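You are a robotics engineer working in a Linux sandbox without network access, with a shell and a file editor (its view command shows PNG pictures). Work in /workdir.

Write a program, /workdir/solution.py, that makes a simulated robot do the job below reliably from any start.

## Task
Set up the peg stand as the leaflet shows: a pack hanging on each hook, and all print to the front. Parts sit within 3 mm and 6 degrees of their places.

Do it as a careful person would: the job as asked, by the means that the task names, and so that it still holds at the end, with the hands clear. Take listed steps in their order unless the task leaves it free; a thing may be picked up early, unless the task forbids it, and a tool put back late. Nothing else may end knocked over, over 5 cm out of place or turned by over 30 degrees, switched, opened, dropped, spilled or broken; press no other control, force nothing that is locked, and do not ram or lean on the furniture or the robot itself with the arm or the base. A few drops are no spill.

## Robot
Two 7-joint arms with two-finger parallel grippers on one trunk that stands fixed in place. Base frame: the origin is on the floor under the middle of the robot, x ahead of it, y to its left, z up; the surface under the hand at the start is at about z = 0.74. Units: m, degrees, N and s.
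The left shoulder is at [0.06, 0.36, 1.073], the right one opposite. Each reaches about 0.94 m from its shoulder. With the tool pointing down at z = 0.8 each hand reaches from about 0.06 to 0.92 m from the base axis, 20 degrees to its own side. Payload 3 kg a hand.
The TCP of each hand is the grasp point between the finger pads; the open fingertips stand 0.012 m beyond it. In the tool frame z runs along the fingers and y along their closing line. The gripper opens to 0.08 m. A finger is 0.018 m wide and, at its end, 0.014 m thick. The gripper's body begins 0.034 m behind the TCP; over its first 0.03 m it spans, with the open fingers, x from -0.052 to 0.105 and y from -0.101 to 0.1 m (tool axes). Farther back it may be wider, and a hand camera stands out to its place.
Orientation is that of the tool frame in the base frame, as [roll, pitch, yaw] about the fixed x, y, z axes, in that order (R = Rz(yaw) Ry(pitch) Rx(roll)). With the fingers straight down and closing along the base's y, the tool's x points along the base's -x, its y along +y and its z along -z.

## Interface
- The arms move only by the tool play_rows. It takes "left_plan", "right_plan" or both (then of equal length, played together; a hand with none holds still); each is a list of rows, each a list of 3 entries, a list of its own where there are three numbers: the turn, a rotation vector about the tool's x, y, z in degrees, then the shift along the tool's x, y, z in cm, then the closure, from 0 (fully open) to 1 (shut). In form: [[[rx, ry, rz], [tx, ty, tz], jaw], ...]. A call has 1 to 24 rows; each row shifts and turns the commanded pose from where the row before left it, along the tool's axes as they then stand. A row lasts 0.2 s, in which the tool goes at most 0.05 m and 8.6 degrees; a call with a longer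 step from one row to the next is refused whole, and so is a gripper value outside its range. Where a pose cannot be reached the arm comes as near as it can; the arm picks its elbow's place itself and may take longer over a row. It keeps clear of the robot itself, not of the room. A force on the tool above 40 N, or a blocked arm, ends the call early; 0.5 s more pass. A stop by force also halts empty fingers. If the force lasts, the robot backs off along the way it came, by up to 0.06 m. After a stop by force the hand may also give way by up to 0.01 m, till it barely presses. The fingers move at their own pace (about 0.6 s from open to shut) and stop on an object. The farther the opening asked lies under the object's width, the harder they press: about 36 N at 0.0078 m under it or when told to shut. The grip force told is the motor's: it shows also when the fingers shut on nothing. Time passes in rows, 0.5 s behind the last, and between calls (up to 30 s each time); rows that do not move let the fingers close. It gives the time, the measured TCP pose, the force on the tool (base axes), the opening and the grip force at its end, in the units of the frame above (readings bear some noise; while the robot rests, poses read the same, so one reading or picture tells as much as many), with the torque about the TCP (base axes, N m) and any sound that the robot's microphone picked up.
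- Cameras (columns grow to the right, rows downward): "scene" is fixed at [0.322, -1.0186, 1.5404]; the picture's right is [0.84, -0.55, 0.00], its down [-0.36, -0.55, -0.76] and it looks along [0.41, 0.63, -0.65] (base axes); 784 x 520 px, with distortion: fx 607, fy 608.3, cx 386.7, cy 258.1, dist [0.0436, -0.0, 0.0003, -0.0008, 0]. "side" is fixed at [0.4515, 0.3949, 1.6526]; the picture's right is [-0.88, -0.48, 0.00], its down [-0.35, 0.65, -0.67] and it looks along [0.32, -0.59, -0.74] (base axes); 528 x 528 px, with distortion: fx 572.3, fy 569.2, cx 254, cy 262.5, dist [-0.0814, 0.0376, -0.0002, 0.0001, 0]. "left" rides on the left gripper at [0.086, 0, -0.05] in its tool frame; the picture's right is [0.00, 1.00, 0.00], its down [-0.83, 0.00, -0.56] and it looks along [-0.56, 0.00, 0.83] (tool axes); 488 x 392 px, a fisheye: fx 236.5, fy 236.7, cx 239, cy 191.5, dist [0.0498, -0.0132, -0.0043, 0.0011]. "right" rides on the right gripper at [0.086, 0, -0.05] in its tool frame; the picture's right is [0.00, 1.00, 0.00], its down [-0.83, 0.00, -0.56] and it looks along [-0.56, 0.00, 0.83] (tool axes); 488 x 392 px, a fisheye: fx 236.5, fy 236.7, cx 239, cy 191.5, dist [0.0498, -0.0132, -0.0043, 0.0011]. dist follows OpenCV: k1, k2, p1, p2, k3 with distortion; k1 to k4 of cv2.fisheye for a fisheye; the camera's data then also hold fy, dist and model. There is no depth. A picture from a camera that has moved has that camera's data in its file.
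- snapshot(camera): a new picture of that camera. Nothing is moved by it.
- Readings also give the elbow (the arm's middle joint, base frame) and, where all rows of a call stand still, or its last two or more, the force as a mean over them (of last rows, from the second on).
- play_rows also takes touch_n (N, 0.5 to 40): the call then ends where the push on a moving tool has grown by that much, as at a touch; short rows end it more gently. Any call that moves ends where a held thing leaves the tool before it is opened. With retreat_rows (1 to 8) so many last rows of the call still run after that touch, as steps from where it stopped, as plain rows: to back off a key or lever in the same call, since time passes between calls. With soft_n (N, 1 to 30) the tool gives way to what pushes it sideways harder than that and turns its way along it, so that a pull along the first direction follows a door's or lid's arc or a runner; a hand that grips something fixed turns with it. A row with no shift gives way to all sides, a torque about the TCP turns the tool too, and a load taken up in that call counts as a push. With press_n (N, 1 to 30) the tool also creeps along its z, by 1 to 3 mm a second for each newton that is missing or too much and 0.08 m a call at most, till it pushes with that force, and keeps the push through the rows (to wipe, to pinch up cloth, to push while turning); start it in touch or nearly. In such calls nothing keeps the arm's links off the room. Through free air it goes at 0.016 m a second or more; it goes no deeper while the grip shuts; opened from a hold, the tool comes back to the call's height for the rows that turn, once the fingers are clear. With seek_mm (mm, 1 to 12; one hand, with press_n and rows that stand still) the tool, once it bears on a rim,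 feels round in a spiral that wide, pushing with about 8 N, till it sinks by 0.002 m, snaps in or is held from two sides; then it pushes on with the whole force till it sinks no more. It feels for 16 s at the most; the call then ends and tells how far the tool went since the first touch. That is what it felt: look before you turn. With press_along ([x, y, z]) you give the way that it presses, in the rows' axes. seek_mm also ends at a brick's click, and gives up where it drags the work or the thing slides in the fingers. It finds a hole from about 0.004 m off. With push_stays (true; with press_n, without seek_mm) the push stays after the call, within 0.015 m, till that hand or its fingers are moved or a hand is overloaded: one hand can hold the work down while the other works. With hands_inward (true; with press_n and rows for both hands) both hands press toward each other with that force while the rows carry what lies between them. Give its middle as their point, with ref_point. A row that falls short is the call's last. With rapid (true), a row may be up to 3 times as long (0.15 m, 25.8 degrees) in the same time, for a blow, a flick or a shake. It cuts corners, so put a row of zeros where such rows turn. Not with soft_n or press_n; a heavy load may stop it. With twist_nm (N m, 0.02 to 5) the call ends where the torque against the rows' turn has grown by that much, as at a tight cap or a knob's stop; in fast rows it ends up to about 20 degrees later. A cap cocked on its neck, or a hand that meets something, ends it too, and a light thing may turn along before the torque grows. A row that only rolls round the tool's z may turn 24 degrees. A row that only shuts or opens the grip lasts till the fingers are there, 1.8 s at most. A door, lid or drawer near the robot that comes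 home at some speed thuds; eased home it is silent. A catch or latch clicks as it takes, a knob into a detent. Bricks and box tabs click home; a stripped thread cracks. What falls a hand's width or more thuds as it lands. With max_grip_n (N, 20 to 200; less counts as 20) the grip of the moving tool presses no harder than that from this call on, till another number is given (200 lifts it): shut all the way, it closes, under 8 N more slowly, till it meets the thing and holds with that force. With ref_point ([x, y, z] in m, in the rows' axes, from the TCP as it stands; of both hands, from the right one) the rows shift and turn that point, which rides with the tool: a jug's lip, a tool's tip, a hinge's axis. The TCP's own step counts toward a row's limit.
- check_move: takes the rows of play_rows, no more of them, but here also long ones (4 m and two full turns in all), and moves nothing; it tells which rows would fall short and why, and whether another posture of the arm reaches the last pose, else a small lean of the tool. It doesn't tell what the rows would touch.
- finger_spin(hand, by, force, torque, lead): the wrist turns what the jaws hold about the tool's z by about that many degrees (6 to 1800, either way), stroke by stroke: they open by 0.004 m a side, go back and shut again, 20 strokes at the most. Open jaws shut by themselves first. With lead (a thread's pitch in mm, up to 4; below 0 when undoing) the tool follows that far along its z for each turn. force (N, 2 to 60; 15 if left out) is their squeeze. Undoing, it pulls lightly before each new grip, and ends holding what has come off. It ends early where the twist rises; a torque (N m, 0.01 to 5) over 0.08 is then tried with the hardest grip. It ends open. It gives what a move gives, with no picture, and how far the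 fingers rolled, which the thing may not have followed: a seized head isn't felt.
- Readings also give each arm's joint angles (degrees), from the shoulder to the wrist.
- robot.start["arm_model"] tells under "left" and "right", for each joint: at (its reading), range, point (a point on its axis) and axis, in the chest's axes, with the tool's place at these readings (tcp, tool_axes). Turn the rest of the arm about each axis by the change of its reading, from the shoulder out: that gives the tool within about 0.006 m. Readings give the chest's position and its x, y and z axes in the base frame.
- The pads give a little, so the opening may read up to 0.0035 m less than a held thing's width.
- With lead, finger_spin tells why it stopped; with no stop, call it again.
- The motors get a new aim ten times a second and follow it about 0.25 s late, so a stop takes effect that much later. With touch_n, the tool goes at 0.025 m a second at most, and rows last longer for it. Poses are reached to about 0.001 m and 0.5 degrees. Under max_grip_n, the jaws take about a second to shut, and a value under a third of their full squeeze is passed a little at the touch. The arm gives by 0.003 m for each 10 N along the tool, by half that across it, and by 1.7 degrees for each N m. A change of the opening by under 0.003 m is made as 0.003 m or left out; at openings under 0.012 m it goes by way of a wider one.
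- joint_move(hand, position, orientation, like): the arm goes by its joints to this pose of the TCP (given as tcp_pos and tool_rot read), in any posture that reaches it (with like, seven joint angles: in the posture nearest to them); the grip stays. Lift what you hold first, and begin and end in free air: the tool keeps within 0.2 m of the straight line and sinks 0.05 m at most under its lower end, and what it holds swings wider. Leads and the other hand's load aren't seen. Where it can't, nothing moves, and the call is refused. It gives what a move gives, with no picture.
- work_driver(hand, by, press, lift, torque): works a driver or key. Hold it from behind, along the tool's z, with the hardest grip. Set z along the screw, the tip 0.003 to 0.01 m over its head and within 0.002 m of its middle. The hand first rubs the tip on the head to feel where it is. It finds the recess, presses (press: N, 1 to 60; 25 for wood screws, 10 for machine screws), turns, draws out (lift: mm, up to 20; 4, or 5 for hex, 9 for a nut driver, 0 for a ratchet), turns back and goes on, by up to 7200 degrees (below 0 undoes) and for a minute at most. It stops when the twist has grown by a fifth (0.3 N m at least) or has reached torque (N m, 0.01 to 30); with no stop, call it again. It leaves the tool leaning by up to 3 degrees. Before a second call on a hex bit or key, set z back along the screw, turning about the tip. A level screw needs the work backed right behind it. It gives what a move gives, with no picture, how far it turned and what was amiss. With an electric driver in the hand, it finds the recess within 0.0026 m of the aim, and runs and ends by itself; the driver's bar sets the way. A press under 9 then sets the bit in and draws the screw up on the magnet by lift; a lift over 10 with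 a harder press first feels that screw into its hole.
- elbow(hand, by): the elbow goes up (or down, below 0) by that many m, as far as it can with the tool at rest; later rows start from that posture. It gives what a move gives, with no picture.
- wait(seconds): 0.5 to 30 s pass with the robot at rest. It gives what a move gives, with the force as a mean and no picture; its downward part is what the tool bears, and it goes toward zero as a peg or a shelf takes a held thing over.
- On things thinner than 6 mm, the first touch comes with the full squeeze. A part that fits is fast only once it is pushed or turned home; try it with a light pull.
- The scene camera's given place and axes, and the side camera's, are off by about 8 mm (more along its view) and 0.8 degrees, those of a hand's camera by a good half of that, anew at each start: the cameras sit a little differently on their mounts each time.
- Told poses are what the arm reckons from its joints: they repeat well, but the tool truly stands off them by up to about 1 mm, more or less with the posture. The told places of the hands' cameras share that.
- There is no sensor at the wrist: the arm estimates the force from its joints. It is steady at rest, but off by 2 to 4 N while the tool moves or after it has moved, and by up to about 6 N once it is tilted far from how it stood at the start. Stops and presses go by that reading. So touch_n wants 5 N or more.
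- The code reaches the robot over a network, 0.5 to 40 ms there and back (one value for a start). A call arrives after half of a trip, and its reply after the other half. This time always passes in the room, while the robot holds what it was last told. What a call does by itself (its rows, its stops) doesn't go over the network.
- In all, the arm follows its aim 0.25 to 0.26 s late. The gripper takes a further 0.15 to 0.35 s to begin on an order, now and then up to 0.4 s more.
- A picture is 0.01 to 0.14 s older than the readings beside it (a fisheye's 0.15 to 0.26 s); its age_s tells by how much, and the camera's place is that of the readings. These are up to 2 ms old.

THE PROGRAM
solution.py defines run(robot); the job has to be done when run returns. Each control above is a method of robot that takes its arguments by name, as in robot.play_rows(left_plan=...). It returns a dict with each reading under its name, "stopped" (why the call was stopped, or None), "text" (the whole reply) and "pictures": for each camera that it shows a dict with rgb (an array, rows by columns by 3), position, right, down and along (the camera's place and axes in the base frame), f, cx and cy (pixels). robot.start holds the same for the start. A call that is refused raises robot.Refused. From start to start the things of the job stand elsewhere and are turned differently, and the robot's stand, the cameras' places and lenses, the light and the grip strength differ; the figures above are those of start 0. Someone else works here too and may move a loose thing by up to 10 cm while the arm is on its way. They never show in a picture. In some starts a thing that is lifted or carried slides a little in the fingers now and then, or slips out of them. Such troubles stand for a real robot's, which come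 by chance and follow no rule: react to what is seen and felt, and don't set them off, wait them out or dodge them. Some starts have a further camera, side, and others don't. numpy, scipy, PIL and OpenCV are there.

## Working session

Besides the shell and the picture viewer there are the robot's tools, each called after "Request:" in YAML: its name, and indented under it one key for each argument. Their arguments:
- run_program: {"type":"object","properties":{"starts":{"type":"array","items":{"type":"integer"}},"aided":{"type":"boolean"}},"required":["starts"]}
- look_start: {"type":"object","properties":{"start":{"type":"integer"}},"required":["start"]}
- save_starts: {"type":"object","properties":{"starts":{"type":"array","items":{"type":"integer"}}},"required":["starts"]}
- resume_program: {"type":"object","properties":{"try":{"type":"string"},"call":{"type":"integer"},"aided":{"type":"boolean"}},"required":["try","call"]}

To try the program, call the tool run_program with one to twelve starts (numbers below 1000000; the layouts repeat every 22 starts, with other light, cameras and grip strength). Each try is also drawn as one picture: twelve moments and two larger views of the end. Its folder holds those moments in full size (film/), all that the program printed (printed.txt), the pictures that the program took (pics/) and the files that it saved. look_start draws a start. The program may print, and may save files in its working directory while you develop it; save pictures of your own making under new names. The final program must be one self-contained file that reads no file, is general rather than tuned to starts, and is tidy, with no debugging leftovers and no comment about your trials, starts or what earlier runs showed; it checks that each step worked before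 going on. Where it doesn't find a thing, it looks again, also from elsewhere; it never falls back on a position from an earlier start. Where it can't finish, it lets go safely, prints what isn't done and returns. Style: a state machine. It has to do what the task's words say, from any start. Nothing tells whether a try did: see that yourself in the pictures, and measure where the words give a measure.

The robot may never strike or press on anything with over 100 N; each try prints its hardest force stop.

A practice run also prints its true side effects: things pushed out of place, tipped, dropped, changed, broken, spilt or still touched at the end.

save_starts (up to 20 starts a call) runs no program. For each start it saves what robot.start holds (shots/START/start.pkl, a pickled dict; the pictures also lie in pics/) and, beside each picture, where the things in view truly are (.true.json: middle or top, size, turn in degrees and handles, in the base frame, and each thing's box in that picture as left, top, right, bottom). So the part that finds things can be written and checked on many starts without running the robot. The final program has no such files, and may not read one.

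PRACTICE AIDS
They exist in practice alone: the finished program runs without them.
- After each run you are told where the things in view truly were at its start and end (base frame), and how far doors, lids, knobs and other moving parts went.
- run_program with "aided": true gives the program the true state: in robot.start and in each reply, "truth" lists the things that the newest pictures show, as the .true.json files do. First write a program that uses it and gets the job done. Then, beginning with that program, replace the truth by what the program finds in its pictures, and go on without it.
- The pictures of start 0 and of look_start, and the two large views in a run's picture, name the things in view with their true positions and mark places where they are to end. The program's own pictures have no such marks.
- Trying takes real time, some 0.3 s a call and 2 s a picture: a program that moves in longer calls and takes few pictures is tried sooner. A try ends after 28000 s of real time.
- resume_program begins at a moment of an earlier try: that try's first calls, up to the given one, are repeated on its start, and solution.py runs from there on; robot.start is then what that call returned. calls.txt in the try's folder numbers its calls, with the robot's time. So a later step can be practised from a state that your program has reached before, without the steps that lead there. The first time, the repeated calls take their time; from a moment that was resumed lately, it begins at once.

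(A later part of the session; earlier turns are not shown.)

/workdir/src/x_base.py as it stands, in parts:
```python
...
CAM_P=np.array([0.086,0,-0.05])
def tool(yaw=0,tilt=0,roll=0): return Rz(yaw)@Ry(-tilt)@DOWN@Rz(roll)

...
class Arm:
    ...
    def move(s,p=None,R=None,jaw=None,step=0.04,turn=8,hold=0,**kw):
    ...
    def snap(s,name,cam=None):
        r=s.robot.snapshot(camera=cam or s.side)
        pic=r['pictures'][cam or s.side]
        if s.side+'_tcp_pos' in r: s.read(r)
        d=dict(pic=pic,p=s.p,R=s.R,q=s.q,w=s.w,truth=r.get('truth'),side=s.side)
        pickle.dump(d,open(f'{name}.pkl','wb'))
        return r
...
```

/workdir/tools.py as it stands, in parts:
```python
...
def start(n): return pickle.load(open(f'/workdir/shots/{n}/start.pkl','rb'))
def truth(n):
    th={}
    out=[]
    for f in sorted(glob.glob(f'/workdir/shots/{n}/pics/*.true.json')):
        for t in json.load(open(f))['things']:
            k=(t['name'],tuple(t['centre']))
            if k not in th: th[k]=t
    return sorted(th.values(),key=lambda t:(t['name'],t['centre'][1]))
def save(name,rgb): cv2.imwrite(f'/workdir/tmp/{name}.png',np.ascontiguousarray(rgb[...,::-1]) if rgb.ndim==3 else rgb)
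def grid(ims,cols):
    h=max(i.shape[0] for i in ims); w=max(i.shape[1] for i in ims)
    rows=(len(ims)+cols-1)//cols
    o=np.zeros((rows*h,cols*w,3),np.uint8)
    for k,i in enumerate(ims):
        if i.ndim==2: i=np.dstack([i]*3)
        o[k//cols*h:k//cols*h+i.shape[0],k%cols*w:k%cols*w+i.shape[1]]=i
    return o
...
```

```bash
cd /workdir; ls -la . src; cat src/x_base.py; cat tools.py
```

```text
.:
total 72
drwxr-xr-x  8 agent agent 4096 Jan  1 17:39 .
drwxr-xr-x 22 root  root  4096 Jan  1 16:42 ..
-rw-r--r--  1 agent agent 1597 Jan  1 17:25 g1.py
-rw-r--r--  1 agent agent 1249 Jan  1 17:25 g2.py
-rw-r--r--  1 agent agent 1264 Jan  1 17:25 g3.py
-rw-r--r--  1 agent agent  935 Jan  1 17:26 g4.py
-rw-r--r--  1 agent agent 5621 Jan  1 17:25 geo.py
drwxr-xr-x  2 agent agent 4096 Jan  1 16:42 pics
drwxr-xr-x 19 agent agent 4096 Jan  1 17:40 runs
drwxr-xr-x 28 agent agent 4096 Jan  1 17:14 shots
-rw-r--r--  1 agent agent 7228 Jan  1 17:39 solution.py
drwxr-xr-x  2 agent agent 4096 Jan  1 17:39 src
drwxr-xr-x  3 agent agent 4096 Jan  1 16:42 start0
drwxr-xr-x  2 agent agent 4096 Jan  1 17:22 tmp
-rw-r--r--  1 agent agent 1695 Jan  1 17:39 tools.py

src:
total 32
drwxr-xr-x 2 agent agent 4096 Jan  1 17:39 .
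drwxr-xr-x 8 agent agent 4096 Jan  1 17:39 ..
-rw-r--r-- 1 agent agent 4120 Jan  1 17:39 x_base.py
-rw-r--r-- 1 agent agent 1859 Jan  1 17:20 x_survey.py
-rw-r--r-- 1 agent agent 2616 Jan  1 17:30 x_t1.py
-rw-r--r-- 1 agent agent 2042 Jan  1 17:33 x_t2.py
-rw-r--r-- 1 agent agent 3108 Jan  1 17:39 x_t3.py
import math, pickle, time
import numpy as np, cv2
from scipy.spatial.transform import Rotation as Rot

def rpy(a): return Rot.from_euler('xyz',a,degrees=True).as_matrix()
def rv(v): return Rot.from_rotvec(v).as_matrix()
def Rz(d): return rv([0,0,math.radians(d)])
def Ry(d): return rv([0,math.radians(d),0])
def Rx(d): return rv([math.radians(d),0,0])
DOWN=np.diag([-1.,1,-1])
CAM_P=np.array([0.086,0,-0.05])
def tool(yaw=0,tilt=0,roll=0): return Rz(yaw)@Ry(-tilt)@DOWN@Rz(roll)

class Cam:
    def __init__(s,p):
        s.rgb=p.get('rgb'); s.p=np.array(p['position'],float)
        R=np.array([p['right'],p['down'],p['along']],float).T
        u,_,v=np.linalg.svd(R); s.R=u@v
        s.f=p['f']; s.fy=p.get('fy',p['f']); s.cx=p['cx']; s.cy=p['cy']; s.d=np.array(p.get('dist',[0]*5),float); s.fish=p.get('model')=='fisheye'
    def proj(s,P):
        c=(np.asarray(P,float)-s.p)@s.R
        x,y,z=c[...,0],c[...,1],c[...,2]
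        if s.fish:
            r=np.hypot(x,y)+1e-12; t=np.arctan2(r,z); t2=t*t
            k=t*(1+t2*(s.d[0]+t2*(s.d[1]+t2*(s.d[2]+t2*s.d[3]))))/r
            u,v=x*k,y*k
        else:
            x,y=x/z,y/z; r2=x*x+y*y; k=1+r2*(s.d[0]+r2*(s.d[1]+r2*s.d[4]))
            u=x*k+2*s.d[2]*x*y+s.d[3]*(r2+2*x*x); v=y*k+s.d[2]*(r2+2*y*y)+2*s.d[3]*x*y
        return np.stack([s.f*u+s.cx,s.fy*v+s.cy],-1)
    def ray(s,uv):
        uv=np.asarray(uv,float); u=(uv[...,0]-s.cx)/s.f; v=(uv[...,1]-s.cy)/s.fy
        if s.fish:
            td=np.hypot(u,v)+1e-12; t=td.copy()
            for _ in range(10):
                t2=t*t; t=td/(1+t2*(s.d[0]+t2*(s.d[1]+t2*(s.d[2]+t2*s.d[3]))))
            c=np.stack([u/td*np.sin(t),v/td*np.sin(t),np.cos(t)],-1)
        else:
            x,y=u.copy(),v.copy()
            for _ in range(10):
                r2=x*x+y*y; k=1+r2*(s.d[0]+r2*(s.d[1]+r2*s.d[4]))
                x,y=(u-2*s.d[2]*x*y-s.d[3]*(r2+2*x*x))/k,(v-s.d[2]*(r2+2*y*y)-2*s.d[3]*x*y)/k
            c=np.stack([x,y,np.ones_like(x)],-1); c/=np.linalg.norm(c,axis=-1,keepdims=True)
        return c@s.R.T
    def onz(s,uv,z):
        d=s.ray(uv); return s.p+d*((z-s.p[2])/d[...,2])[...,None]

class Arm:
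    def __init__(s,robot,side):
        s.robot=robot; s.side=side; s.jaw=0.; s.read(robot.start); s.cp,s.cR=s.p.copy(),s.R.copy(); s.log=[]
    def read(s,r):
        s.r=r; s.p=np.array(r[s.side+'_tcp_pos']); s.R=rpy(r[s.side+'_tool_rot']); s.q=r[s.side+'_joint angles']; s.F=np.array(r[s.side+'_contact_force']); s.w=r[s.side+'_gripper_width']
    def move(s,p=None,R=None,jaw=None,step=0.04,turn=8,hold=0,**kw):
        p=s.cp if p is None else np.array(p,float); R=s.cR if R is None else R
        if jaw is not None: s.jaw=jaw
        w=Rot.from_matrix(s.cR.T@R).as_rotvec(); d=p-s.cp
        n=max(1,math.ceil(np.linalg.norm(d)/step),math.ceil(np.degrees(np.linalg.norm(w))/turn))
        rows=[]; Rk=s.cR
        for k in range(n):
            rows.append([list(map(float,np.degrees(w)/n)),list(map(float,Rk.T@d/n*100)),s.jaw]); Rk=Rk@rv(w/n)
        rows+=[[[0,0,0],[0,0,0],s.jaw]]*hold
        for k in range(0,len(rows),24):
            r=s.robot.play_rows(**{s.side+'_plan':rows[k:k+24]},**kw); s.read(r)
            if r['stopped']: break
        s.cp,s.cR=p.copy(),R.copy()
        e=s.p-p; er=np.degrees(Rot.from_matrix(R.T@s.R).as_rotvec())
        if r['stopped'] and 'as much as was asked' not in r['stopped']: print('STOP',r['t'],s.side,s.p,s.w,r['stopped'][:200], [l for l in r['text'].split(chr(10)) if 'sound' in l or 'thud' in l])
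        if r['stopped'] or np.linalg.norm(e)>0.004 or np.linalg.norm(er)>2: s.cp,s.cR=s.p.copy(),s.R.copy()
        return r
    def snap(s,name,cam=None):
        r=s.robot.snapshot(camera=cam or s.side)
        pic=r['pictures'][cam or s.side]
        if s.side+'_tcp_pos' in r: s.read(r)
        d=dict(pic=pic,p=s.p,R=s.R,q=s.q,w=s.w,truth=r.get('truth'),side=s.side)
        pickle.dump(d,open(f'{name}.pkl','wb'))
        return r
    def look(s,target,dist,R,name):
        along=R@np.array([-0.56,0,0.83]); along/=np.linalg.norm(along)
        p=np.array(target)-along*dist-R@CAM_P
        s.move(p,R,hold=1); return s.snap(name)
import pickle, json, numpy as np, cv2, glob, os
def start(n): return pickle.load(open(f'/workdir/shots/{n}/start.pkl','rb'))
def truth(n):
    th={}
    out=[]
    for f in sorted(glob.glob(f'/workdir/shots/{n}/pics/*.true.json')):
        for t in json.load(open(f))['things']:
            k=(t['name'],tuple(t['centre']))
            if k not in th: th[k]=t
    return sorted(th.values(),key=lambda t:(t['name'],t['centre'][1]))
def save(name,rgb): cv2.imwrite(f'/workdir/tmp/{name}.png',np.ascontiguousarray(rgb[...,::-1]) if rgb.ndim==3 else rgb)
def grid(ims,cols):
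    h=max(i.shape[0] for i in ims); w=max(i.shape[1] for i in ims)
    rows=(len(ims)+cols-1)//cols
    o=np.zeros((rows*h,cols*w,3),np.uint8)
    for k,i in enumerate(ims):
        if i.ndim==2: i=np.dstack([i]*3)
        o[k//cols*h:k//cols*h+i.shape[0],k%cols*w:k%cols*w+i.shape[1]]=i
    return o
import sys; sys.path.insert(0,'/workdir/src')
from x_base import Cam, rv, Rz, Ry, Rx, tool
def shot(run,name,st='*'): return pickle.load(open(sorted(glob.glob(f'/workdir/runs/{run:03d}_start{st}/'))[0]+name+'.pkl','rb'))
def virt(c,target,span,size=600,up=(0,0,1)):
    """pinhole view from camera c towards target covering span metres at the target"""
    d=np.array(target)-c.p; D=np.linalg.norm(d); z=d/D
    x=np.cross(z,up); x/=np.linalg.norm(x); y=np.cross(z,x)
    f=size*D/span
    v=Cam(dict(position=c.p,right=x,down=y,along=z,f=f,cx=size/2-.5,cy=size/2-.5))
    uu,vv=np.meshgrid(np.arange(size),np.arange(size))
    m=c.proj(c.p+v.ray(np.dstack([uu,vv]))).astype(np.float32)
    v.rgb=cv2.remap(c.rgb,m[...,0],m[...,1],cv2.INTER_CUBIC)
    return v
def gam(im,g=0.7): return (255*(im/255.)**g).astype(np.uint8)
```

```bash
cd /workdir; cat geo.py; cat src/x_t3.py
```

```text
"""development: fit shape dimensions + hand camera mount to pictures"""
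from tools import *
from scipy.ndimage import map_coordinates
from scipy.spatial.transform import Rotation as Rot
import copy
def box_edges(b):
    lo,hi=np.array(b,float).reshape(3,2).T
    out=[]
    for a in range(3):
        i,j=[k for k in range(3) if k!=a]
        for u in (lo[i],hi[i]):
            for v in (lo[j],hi[j]):
                p=np.zeros((2,3)); p[:,i]=u; p[:,j]=v; p[:,a]=lo[a],hi[a]; out.append(p)
    return out
def hidden(P,eye,boxes,eps=5e-5):
    B=np.array(boxes,float).reshape(-1,3,2); d=eye-P; d=np.where(abs(d)<1e-12,1e-12,d)
    t0=(B[None,:,:,0]+eps-P[:,None])/d[:,None]; t1=(B[None,:,:,1]-eps-P[:,None])/d[:,None]
    a=np.minimum(t0,t1).max(-1); b=np.maximum(t0,t1).min(-1)
    return ((b>np.maximum(a,0))&(a<1)).any(1)
def corrected(c,dl):
    c=copy.copy(c); c.p=c.p+c.R@dl[:3]; c.R=c.R@rv(dl[3:]); return c
def grip_boxes(w):
    h=w/2
    return [(-.012,.012,h-.001,h+.017,-.012,.014),(-.012,.012,-h-.017,-h+.001,-.012,.014),(-.013,.013,h,h+.03,-.04,-.008),(-.013,.013,-h-.03,-h,-.04,-.008),(-.035,.035,-.105,.105,-.1,-.032)]
def measure(img,uv,nrm,rad):
    s=np.arange(-rad-1.5,rad+1.51,.5); tg=nrm[:,::-1]*[1,-1]
    X=uv[:,None,None]+s[None,:,None,None]*nrm[:,None,None]+np.array([-1.5,-.5,.5,1.5])[None,None,:,None]*tg[:,None,None]
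    X=X.astype(np.float32).reshape(len(uv),-1,2)
    pr=cv2.remap(img,X[...,0],X[...,1],cv2.INTER_CUBIC).reshape(len(uv),len(s),4,3).mean(2)
    g=np.linalg.norm(pr[:,2:]-pr[:,:-2],axis=-1); s=s[1:-1]
    pk=(g[:,1:-1]>=g[:,:-2])&(g[:,1:-1]>g[:,2:])
    sc=g[:,1:-1]*pk*np.exp(-.5*(s[1:-1]/(rad*.7))**2)
    k=sc.argmax(1)+1; i=np.arange(len(uv)); a,b,c=g[i,k-1],g[i,k],g[i,k+1]
    off=s[k]+.5*np.clip(.5*(a-c)/np.minimum(a-2*b+c,-1e-6),-.5,.5)
    return off,b*(sc.max(1)>0)
def fit(model,par,free,shots,rads=(6,6,4,4,3,2,2,1.5,1.5,1.5),dl=None,cal=True,pv=0.0004,verbose=True):
    """model(par)-> boxes(world), segs (N,2,3), radius(N)"""
    par=dict(par); dl=np.zeros(6) if dl is None else dl.copy(); nv=len(shots); ev=np.zeros((nv,6))
    cams=[Cam(s['pic']) for s in shots]; imgs=[cv2.GaussianBlur(c.rgb.astype(np.float32),(0,0),.6) for c in cams]
    p0=np.array([par[k] for k in free]); nf=len(free)
    for rad in rads:
        boxes,segs,rr=model(par)
        D=[]
        for k in free:
            q=dict(par); q[k]+=1e-5; D.append((model(q)[1]-segs)/1e-5)
        Js=[];rs=[];ws=[];info=[]
        for vi,(s,c0,img) in enumerate(zip(shots,cams,imgs)):
            c=corrected(c0,dl+ev[vi]); L=np.linalg.norm(c.proj(segs[:,0])-c.proj(segs[:,1]),axis=1)
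            n=np.clip((L/4).astype(int),0,40); si=np.repeat(np.arange(len(segs)),n)
            t=np.concatenate([(np.arange(m)+1)/(m+1) for m in n])[:,None]
            P=segs[si,0]*(1-t)+segs[si,1]*t; T=segs[si,1]-segs[si,0]; T/=np.linalg.norm(T,axis=1,keepdims=True)
            sd=np.cross(T,P-c.p); sd/=np.linalg.norm(sd,axis=1,keepdims=True); P=P+sd*rr[si,None]
            uv=c.proj(P); ok=~hidden(P,c.p,boxes)&(uv[:,0]>8)&(uv[:,0]<480)&(uv[:,1]>8)&(uv[:,1]<384)&(np.hypot(uv[:,0]-c.cx,uv[:,1]-c.cy)<250)
            if not s.get('nogrip'): ok&=~hidden((P-s['p'])@s['R'],(c.p-s['p'])@s['R'],grip_boxes(s['w']))
            P,T,uv,si,t=P[ok],T[ok],uv[ok],si[ok],t[ok]
            tg=c.proj(P+T*1e-5)-uv; tg/=np.linalg.norm(tg,axis=1,keepdims=True); nr=tg[:,::-1]*[1,-1]
            off,g=measure(img,uv,nr,rad)
            G=np.stack([((c.proj(P+e*1e-6)-uv)*nr).sum(1)/1e-6 for e in np.eye(3)],1)
            J=np.zeros((len(P),nf+6+6*nv))
            for j,d in enumerate(D): J[:,j]=(G*(d[si,0]*(1-t)+d[si,1]*t)).sum(1)
            Jc=np.hstack([-G@c.R,-np.cross(P-c.p,G)@c.R]); J[:,nf:nf+6]=Jc; J[:,nf+6+6*vi:nf+12+6*vi]=Jc
            Js.append(J);rs.append(off);ws.append(np.clip((g-3)/12,0,1)); info.append((c,uv,nr,off,ws[-1],si))
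        J=np.vstack(Js);r=np.concatenate(rs);w0=np.concatenate(ws)
        sig=np.r_[[.005]*nf,[.005 if cal else 1e-6]*3,[.01 if cal else 1e-6]*3,np.tile([pv]*3+[pv*2.5]*3,nv)]
        x0=np.r_[np.array([par[k] for k in free])-p0,dl*cal,ev.ravel()]; dx=np.zeros(len(sig))
        for _ in range(6):
            w=w0/(1+((r-J@dx)/(rad*.25))**2)/.4**2
            H=(J.T*w)@J+np.diag(sig**-2.); dx=np.linalg.solve(H,(J.T*w)@r-x0/sig**2)
        for j,k in enumerate(free): par[k]+=dx[j]
        dl+=dx[nf:nf+6]; ev+=dx[nf+6:].reshape(nv,6)
    sd=np.sqrt(np.diag(np.linalg.inv(H)))
    if verbose:
        print(' '.join(f'{k}={par[k]*1e3:.2f}({sd[j]*1e3:.2f})' for j,k in enumerate(free)))
        print('mount mm',(dl[:3]*1e3).round(2),'deg',np.degrees(dl[3:]).round(2),'median |r|',np.median(abs(r[w0>.5])).round(3))
        print('per view mm',np.linalg.norm(ev[:,:3]*1e3,axis=1).round(1),'deg',np.degrees(np.linalg.norm(ev[:,3:],axis=1)).round(2))
    return par,dl,info
def overlay(inf,target,span,size=500,g=.65):
    c,uv,nr,off,w,si=inf; v=virt(c,target,span,size); im=gam(v.rgb,g).copy()
    for a in v.proj(c.p+c.ray(uv)): 
        if abs(a).max()<5000: cv2.circle(im,(int(a[0]*16),int(a[1]*16)),20,(0,255,0),-1,cv2.LINE_AA,4)
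    return im
def assemble(boxes,rods=(),extra=(),occ=()):
    segs=[e for b in boxes for e in box_edges(b)]+[np.array(e,float) for e in extra]; rr=[0]*len(segs)
    for a,b,r in rods: segs+=[np.array([a,b])]*2; rr+=[r,-r]
    return list(boxes)+list(occ),np.array(segs),np.array(rr,float)
CR=np.array([[0,1,0],[-0.8264,0,-0.5631],[-0.5631,0,0.8264]]).T
def from_tcp(s):
    s=dict(s); p=dict(s['pic']); R=s['R']@CR
    p.update(position=s['p']+s['R']@[.0865,0,-.051],right=R[:,0],down=R[:,1],along=R[:,2]); s['pic']=p; return s
def get(r,name,near):
    c=[t for t in r.get('truth') or [] if name in t['name']]
    return min(c,key=lambda t:np.linalg.norm(np.array(t['centre'])-near)) if c else None
def rel(A,tag,name):
    r=A.snap('s_'+tag); t=get(r,name,A.p)
    print(tag,'t',r.get('t'),'w',A.w,(None if t is None else (((np.array(t['centre'])-A.p)*1e3).round(0),t['centre'],t['yaw'],t['tilt']))); return t
def run(robot):
    L,A=Arm(robot,'left'),Arm(robot,'right')
    r=robot.start; H=np.array(get(r,'header',0)['centre']); X,Y=H[0]-0.045,H[1]-0.33
    L.move([0.5,0.4,1.05])
    packs={n:get(r,n,0) for n in ('pins','ties','clips')}
    for k,sy in enumerate((-0.085,0,0.085)):
        hy=Y+0.235+0.065*k; tilt=40
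        R=tool(0,tilt); c,s=math.cos(math.radians(tilt)),math.sin(math.radians(tilt))
        g=np.array([-(0.012*s-0.009*c),0,0.009+0.012*c+0.009*s])
        seat=np.array([X-0.09,hy,0.79])
        A.move([0.66,A.cp[1],1.04],R,jaw=0.55); A.move([0.66,hy,0.95])
        A.move(seat+g+[0,0,0.05]); A.move(seat+g,step=0.015)
        A.move(jaw=1,hold=4); off=A.p-seat; rel(A,f'hook{k}held','hook')
        A.move(A.cp+[0,0,0.05],step=0.015)
        if A.w<0.015: rel(A,f'hook{k}lost','hook'); A.move(jaw=.55); continue
        A.move([0.66,hy,1.04]); 
        if A.w<0.015: rel(A,f'hook{k}lost','hook'); A.move(jaw=.55); continue
        A.move([0.74,Y+sy,1.04])
        goal=np.array([X,Y+sy,0.74+0.1642])+off
        A.move(goal+[0,0,0.042]); rel(A,f'hook{k}over','hook')
        A.move(A.cp+[0,0,-0.046],step=0.005,touch_n=7); print('depth',((A.p-goal)*1e3).round(1))
        A.move(jaw=0.6,hold=3); A.move(A.cp+[0,0,0.05],step=0.02)
    for n,t in packs.items():
        for it in range(2):
            P=np.array(t['centre']); yaw=t['yaw']+90
            az=math.degrees(math.atan2(P[1]+.36,P[0]-.06)); yaw=(yaw-az+70)%180-70+az
            if math.hypot(P[0]-.06,P[1]+.36)>0.8: break
            A.move([A.cp[0],A.cp[1],1.02],jaw=0.1); A.move([P[0],P[1],1.0],tool(yaw,0)); A.move([P[0],P[1],0.88])
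            t=rel(A,f'{n}pre',n)
            if t is None or np.linalg.norm(np.array(t['centre'])-P)>0.003: print('MOVED',P)
            else: break
            if t is None: break
        else: continue
        if t is None or math.hypot(P[0]-.06,P[1]+.36)>0.8: continue
        A.move([P[0],P[1],0.818],step=0.015); A.move(jaw=1,hold=6,max_grip_n=20); rel(A,f'{n}held',n)
        A.move([P[0],P[1],0.95]); 
        if A.w>0.03: A.move([0.55,-0.45,0.97]); 
        if A.w>0.03: A.move([P[0],P[1],0.85])
        rel(A,f'{n}back',n)
        if A.w>0.03: A.move([P[0],P[1],0.815],step=0.005,touch_n=6)
        A.move(jaw=0.1,hold=3); A.move(A.cp+[0,0,0.06])
    A.move([A.cp[0],A.cp[1],1.04]); A.move([0.55,-0.4,1.05],tool())
    if H[0]<0.87:
        R=tool(-90,25); g=H+[0,0.128,0.029]
        L.move([0.65,0.25,1.0],tool(-45,10),jaw=.6); L.move(g-R[:,2]*0.06,R); L.move(g,step=0.015); L.move(jaw=1,hold=4); rel(L,'headheld','header')
        L.move(L.cp+[0,0,0.04],step=0.01); L.move([0.75,0.22,1.03],step=0.03); L.move([0.62,0.128,1.03],step=0.03); L.move(g+[0,0,0.05],step=0.03); rel(L,'headback','header')
```

View /workdir/start0/pics/000_scene.png

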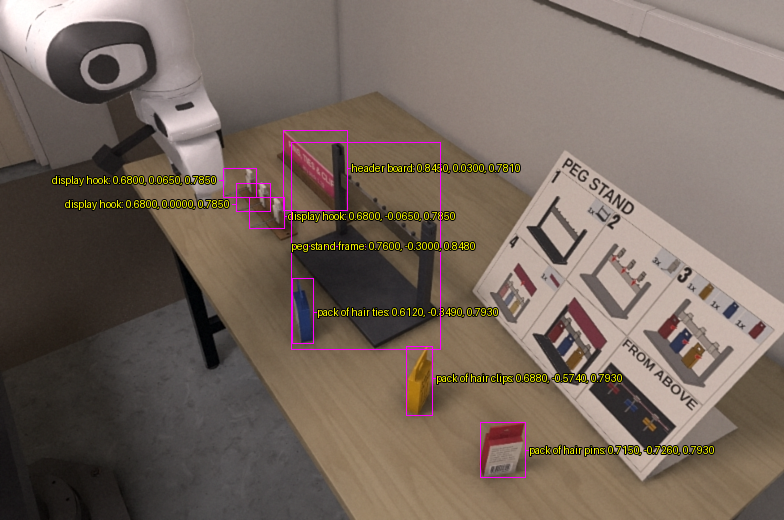

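```bash
cd /workdir; cat > v1.py <<'E'
from tools import *
ims=[]
for n in (0,3,8,12):
    s=start(n)
    ims+= [s['pictures']['right']['rgb'], s['pictures']['left']['rgb'], cv2.resize(s['pictures']['scene']['rgb'],(488,324))]
save('a',grid(ims,3))
s=start(0); print(s.keys()); print({k:(v if k!='rgb' else v.shape) for k,v in s['pictures']['right'].items()})
print(json.dumps(s['arm_model']['right'])[:1800])
for t in truth(0): print(t)
E
python3 v1.py
```

```text
dict_keys(['stopped', 'text', 't', 'left_tcp_pos', 'left_tool_rot', 'left_contact_force', 'left_torque', 'left_gripper_width', 'left_finger_force', 'left_joint angles', 'left_elbow', 'right_tcp_pos', 'right_tool_rot', 'right_contact_force', 'right_torque', 'right_gripper_width', 'right_finger_force', 'right_joint angles', 'right_elbow', 'chest position', 'chest axes', 'pictures', 'arm_model'])
{'position': array([ 0.4159, -0.2624,  1.0948]), 'right': array([-8.0e-04,  1.0e+00, -1.2e-03]), 'down': array([0.828 , 0.0014, 0.5607]), 'along': array([ 5.607e-01, -6.000e-04, -8.280e-01]), 'f': 236.5, 'cx': 239.0, 'cy': 191.5, 'fy': 236.7, 'dist': array([ 0.0498, -0.0132, -0.0043,  0.0011]), 'model': 'fisheye', 'age_s': 0.195, 'rgb': (392, 488, 3)}
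{"at": [6.65, -14.32, 5.55, 138.73, 1.67, 55.64, 11.11], "range": [[-164.0, 164.0], [-99.0, 99.0], [-164.0, 164.0], [6.0, 174.0], [-164.0, 164.0], [-33.0, 179.0], [-209.0, 119.0]], "point": [[0.06, -0.36, 0.0], [0.06, -0.36, 0.0], [-0.0177, -0.3691, 0.3062], [0.0604, -0.3519, 0.3265], [0.4165, -0.2797, 0.1772], [0.4165, -0.2797, 0.1772], [0.5027, -0.2628, 0.0701]], "axis": [[0.0, 0.0, 1.0], [-0.1159, 0.9933, 0.0], [-0.2457, -0.0287, 0.9689], [-0.2084, 0.9777, -0.0239], [0.8092, 0.1586, -0.5658], [-0.1923, 0.9813, 0.0001], [-0.0016, -0.0002, -1.0]], "slides": [false, false, false, false, false, false, false], "tcp": [0.5025, -0.2628, -0.0299], "tool_axes": [[-1.0, 0.0003, 0.0016], [0.0003, 1.0, -0.0002], [-0.0016, -0.0002, -1.0]]}
{'name': 'display hook', 'centre': [0.68, -0.065, 0.785], 'size': [0.02, 0.075, 0.05], 'yaw': -90.0, 'tilt': 1, 'foot_top_z': [0.759, 0.81], 'box': [80, 200, 102, 245]}
{'name': 'display hook', 'centre': [0.68, 0.0, 0.785], 'size': [0.02, 0.075, 0.05], 'yaw': -90.0, 'tilt': 1, 'foot_top_z': [0.759, 0.81], 'box': [110, 201, 130, 247]}
{'name': 'display hook', 'centre': [0.68, 0.065, 0.785], 'size': [0.02, 0.075, 0.05], 'yaw': -90.0, 'tilt': 1, 'foot_top_z': [0.759, 0.81], 'box': [142, 201, 162, 249]}
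{'name': 'header board', 'centre': [0.845, 0.03, 0.781], 'size': [0.28, 0.004, 0.07], 'yaw': -90.0, 'tilt': 0, 'foot_top_z': [0.746, 0.816], 'box': [92, 264, 219, 296]}
{'name': 'pack of hair clips', 'centre': [0.688, -0.574, 0.793], 'size': [0.046, 0.02, 0.106], 'yaw': 31.0, 'tilt': 0, 'foot_top_z': [0.74, 0.846], 'box': [-39, 197, -19, 232]}
{'name': 'pack of hair pins', 'centre': [0.715, -0.726, 0.793], 'size': [0.046, 0.02, 0.106], 'yaw': 155.0, 'tilt': 0, 'foot_top_z': [0.74, 0.846]}
{'name': 'pack of hair ties', 'centre': [0.612, -0.349, 0.793], 'size': [0.046, 0.02, 0.106], 'yaw': 72.0, 'tilt': 0, 'foot_top_z': [0.74, 0.846], 'box': [-35, 174, 7, 214]}
{'name': 'peg stand frame', 'centre': [0.76, -0.3, 0.848], 'size': [0.3, 0.14, 0.216], 'yaw': -90.0, 'tilt': 0, 'foot_top_z': [0.74, 0.956], 'box': [-39, 204, 105, 344]}
```

View /workdir/tmp/a.png

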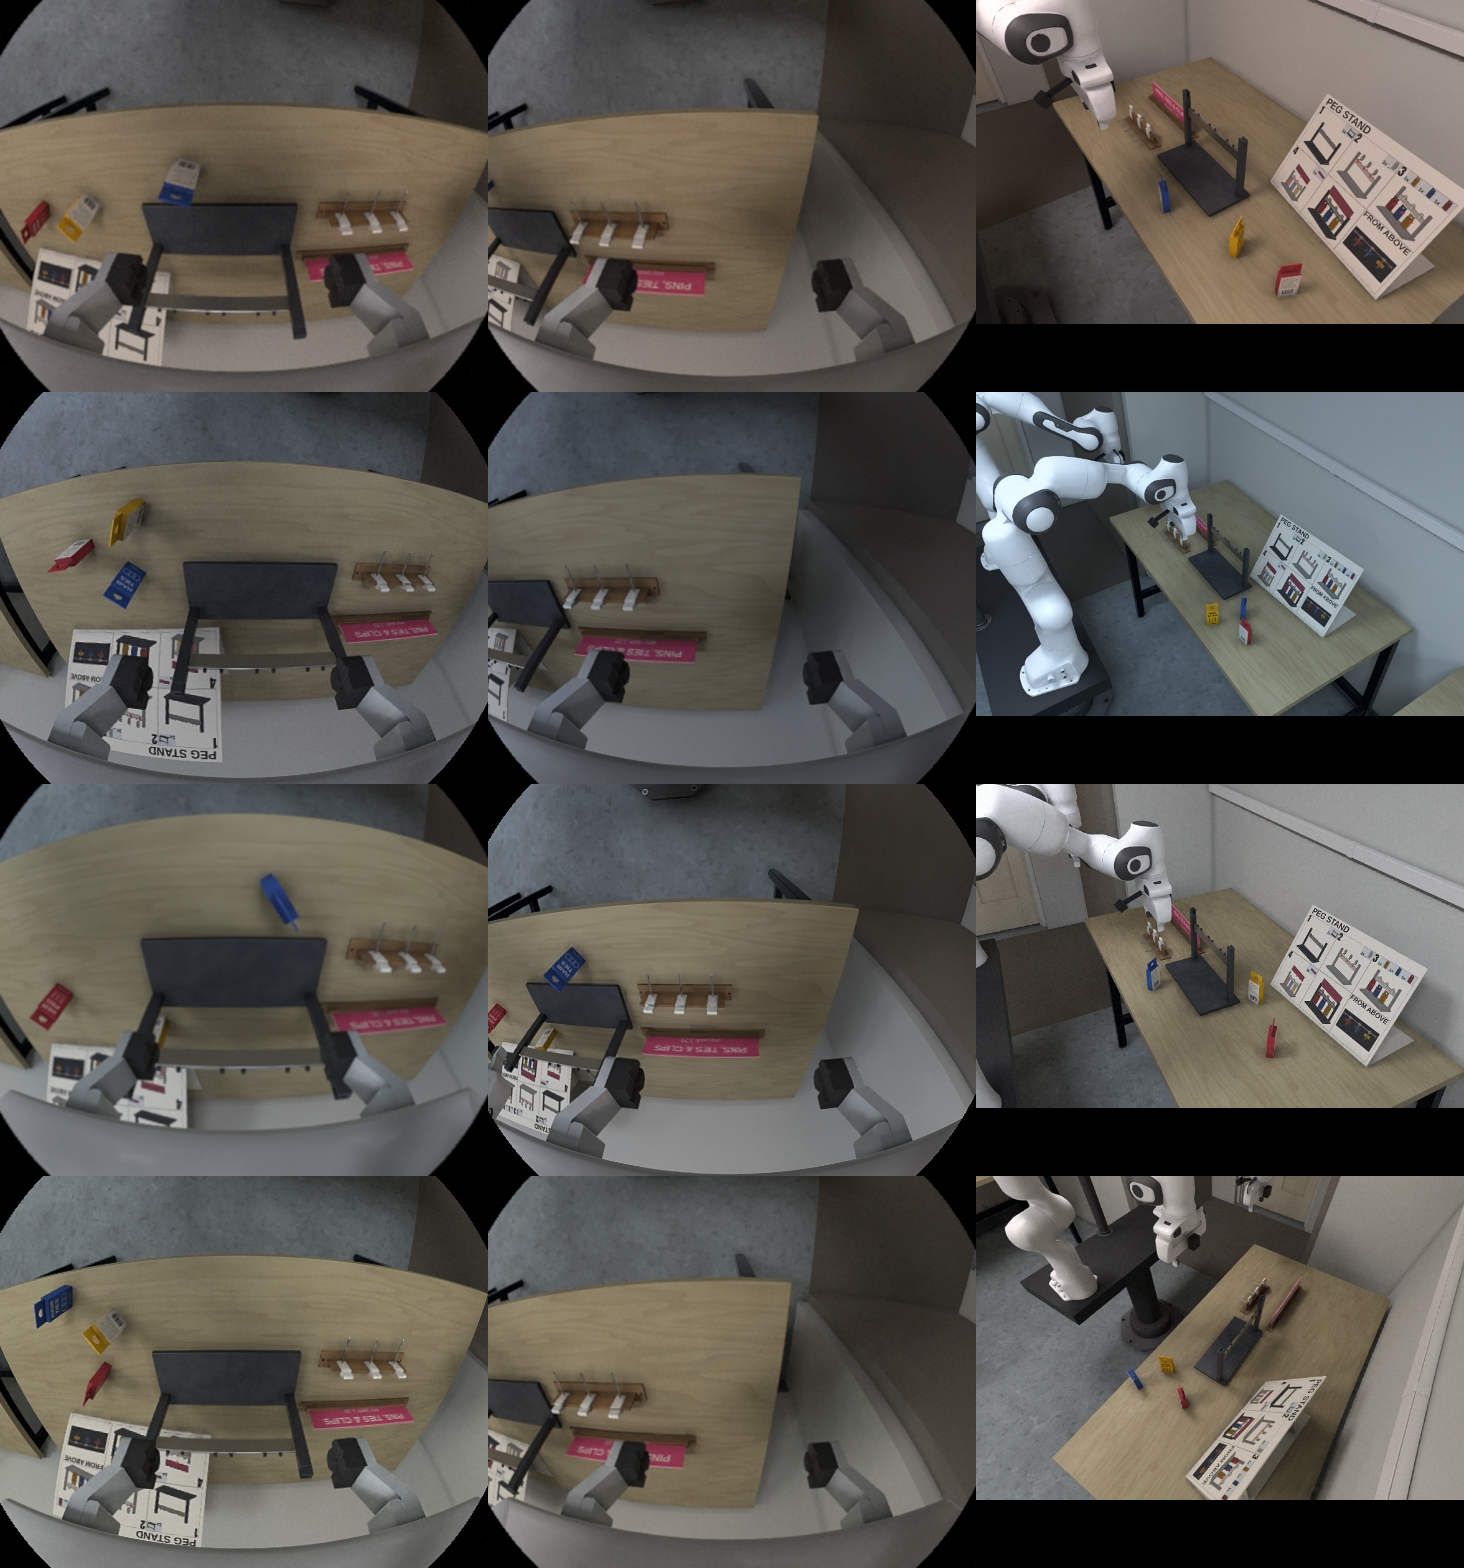

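```bash
cd /workdir; cat > src/x_t4.py <<'E'
def run(robot):
    L,A=Arm(robot,'left'),Arm(robot,'right')
    L.move([0.45,0.45,1.08])
    def view(c,R,name):
        A.move(np.array(c)-R@CAM_P,R,hold=2,step=0.05); A.snap(name)
    view([0.50,0.05,1.10],tool(15,0),'v0')
    view([0.70,-0.05,1.16],tool(-70,0),'v1')
    view([0.46,-0.30,1.12],tool(0,-5),'v2')
    view([0.48,-0.62,1.10],tool(-5,-5),'v3')
    view([0.72,-0.75,1.14],tool(75,0),'v4')
    A.move([0.7,-0.4,1.08],tool(130,10))
    view([0.80,-0.22,1.17],tool(180,25),'v5')
    A.move([0.6,-0.3,1.08],tool(90,10))
    A.move([0.6,-0.3,1.08],tool(0,0))
    def lview(c,R,name):
        L.move(np.array(c)-R@CAM_P,R,hold=2,step=0.05); L.snap(name)
    A.move([0.5,-0.45,1.08])
    lview([0.5,0.1,1.1],tool(-15,0),'l0')
    lview([0.7,0.3,1.12],tool(-75,5),'l1')
    lview([0.6,-0.1,1.12],tool(20,0),'l2')
E
cat src/x_base.py src/x_t4.py > solution.py
```

```text
(no output)
```

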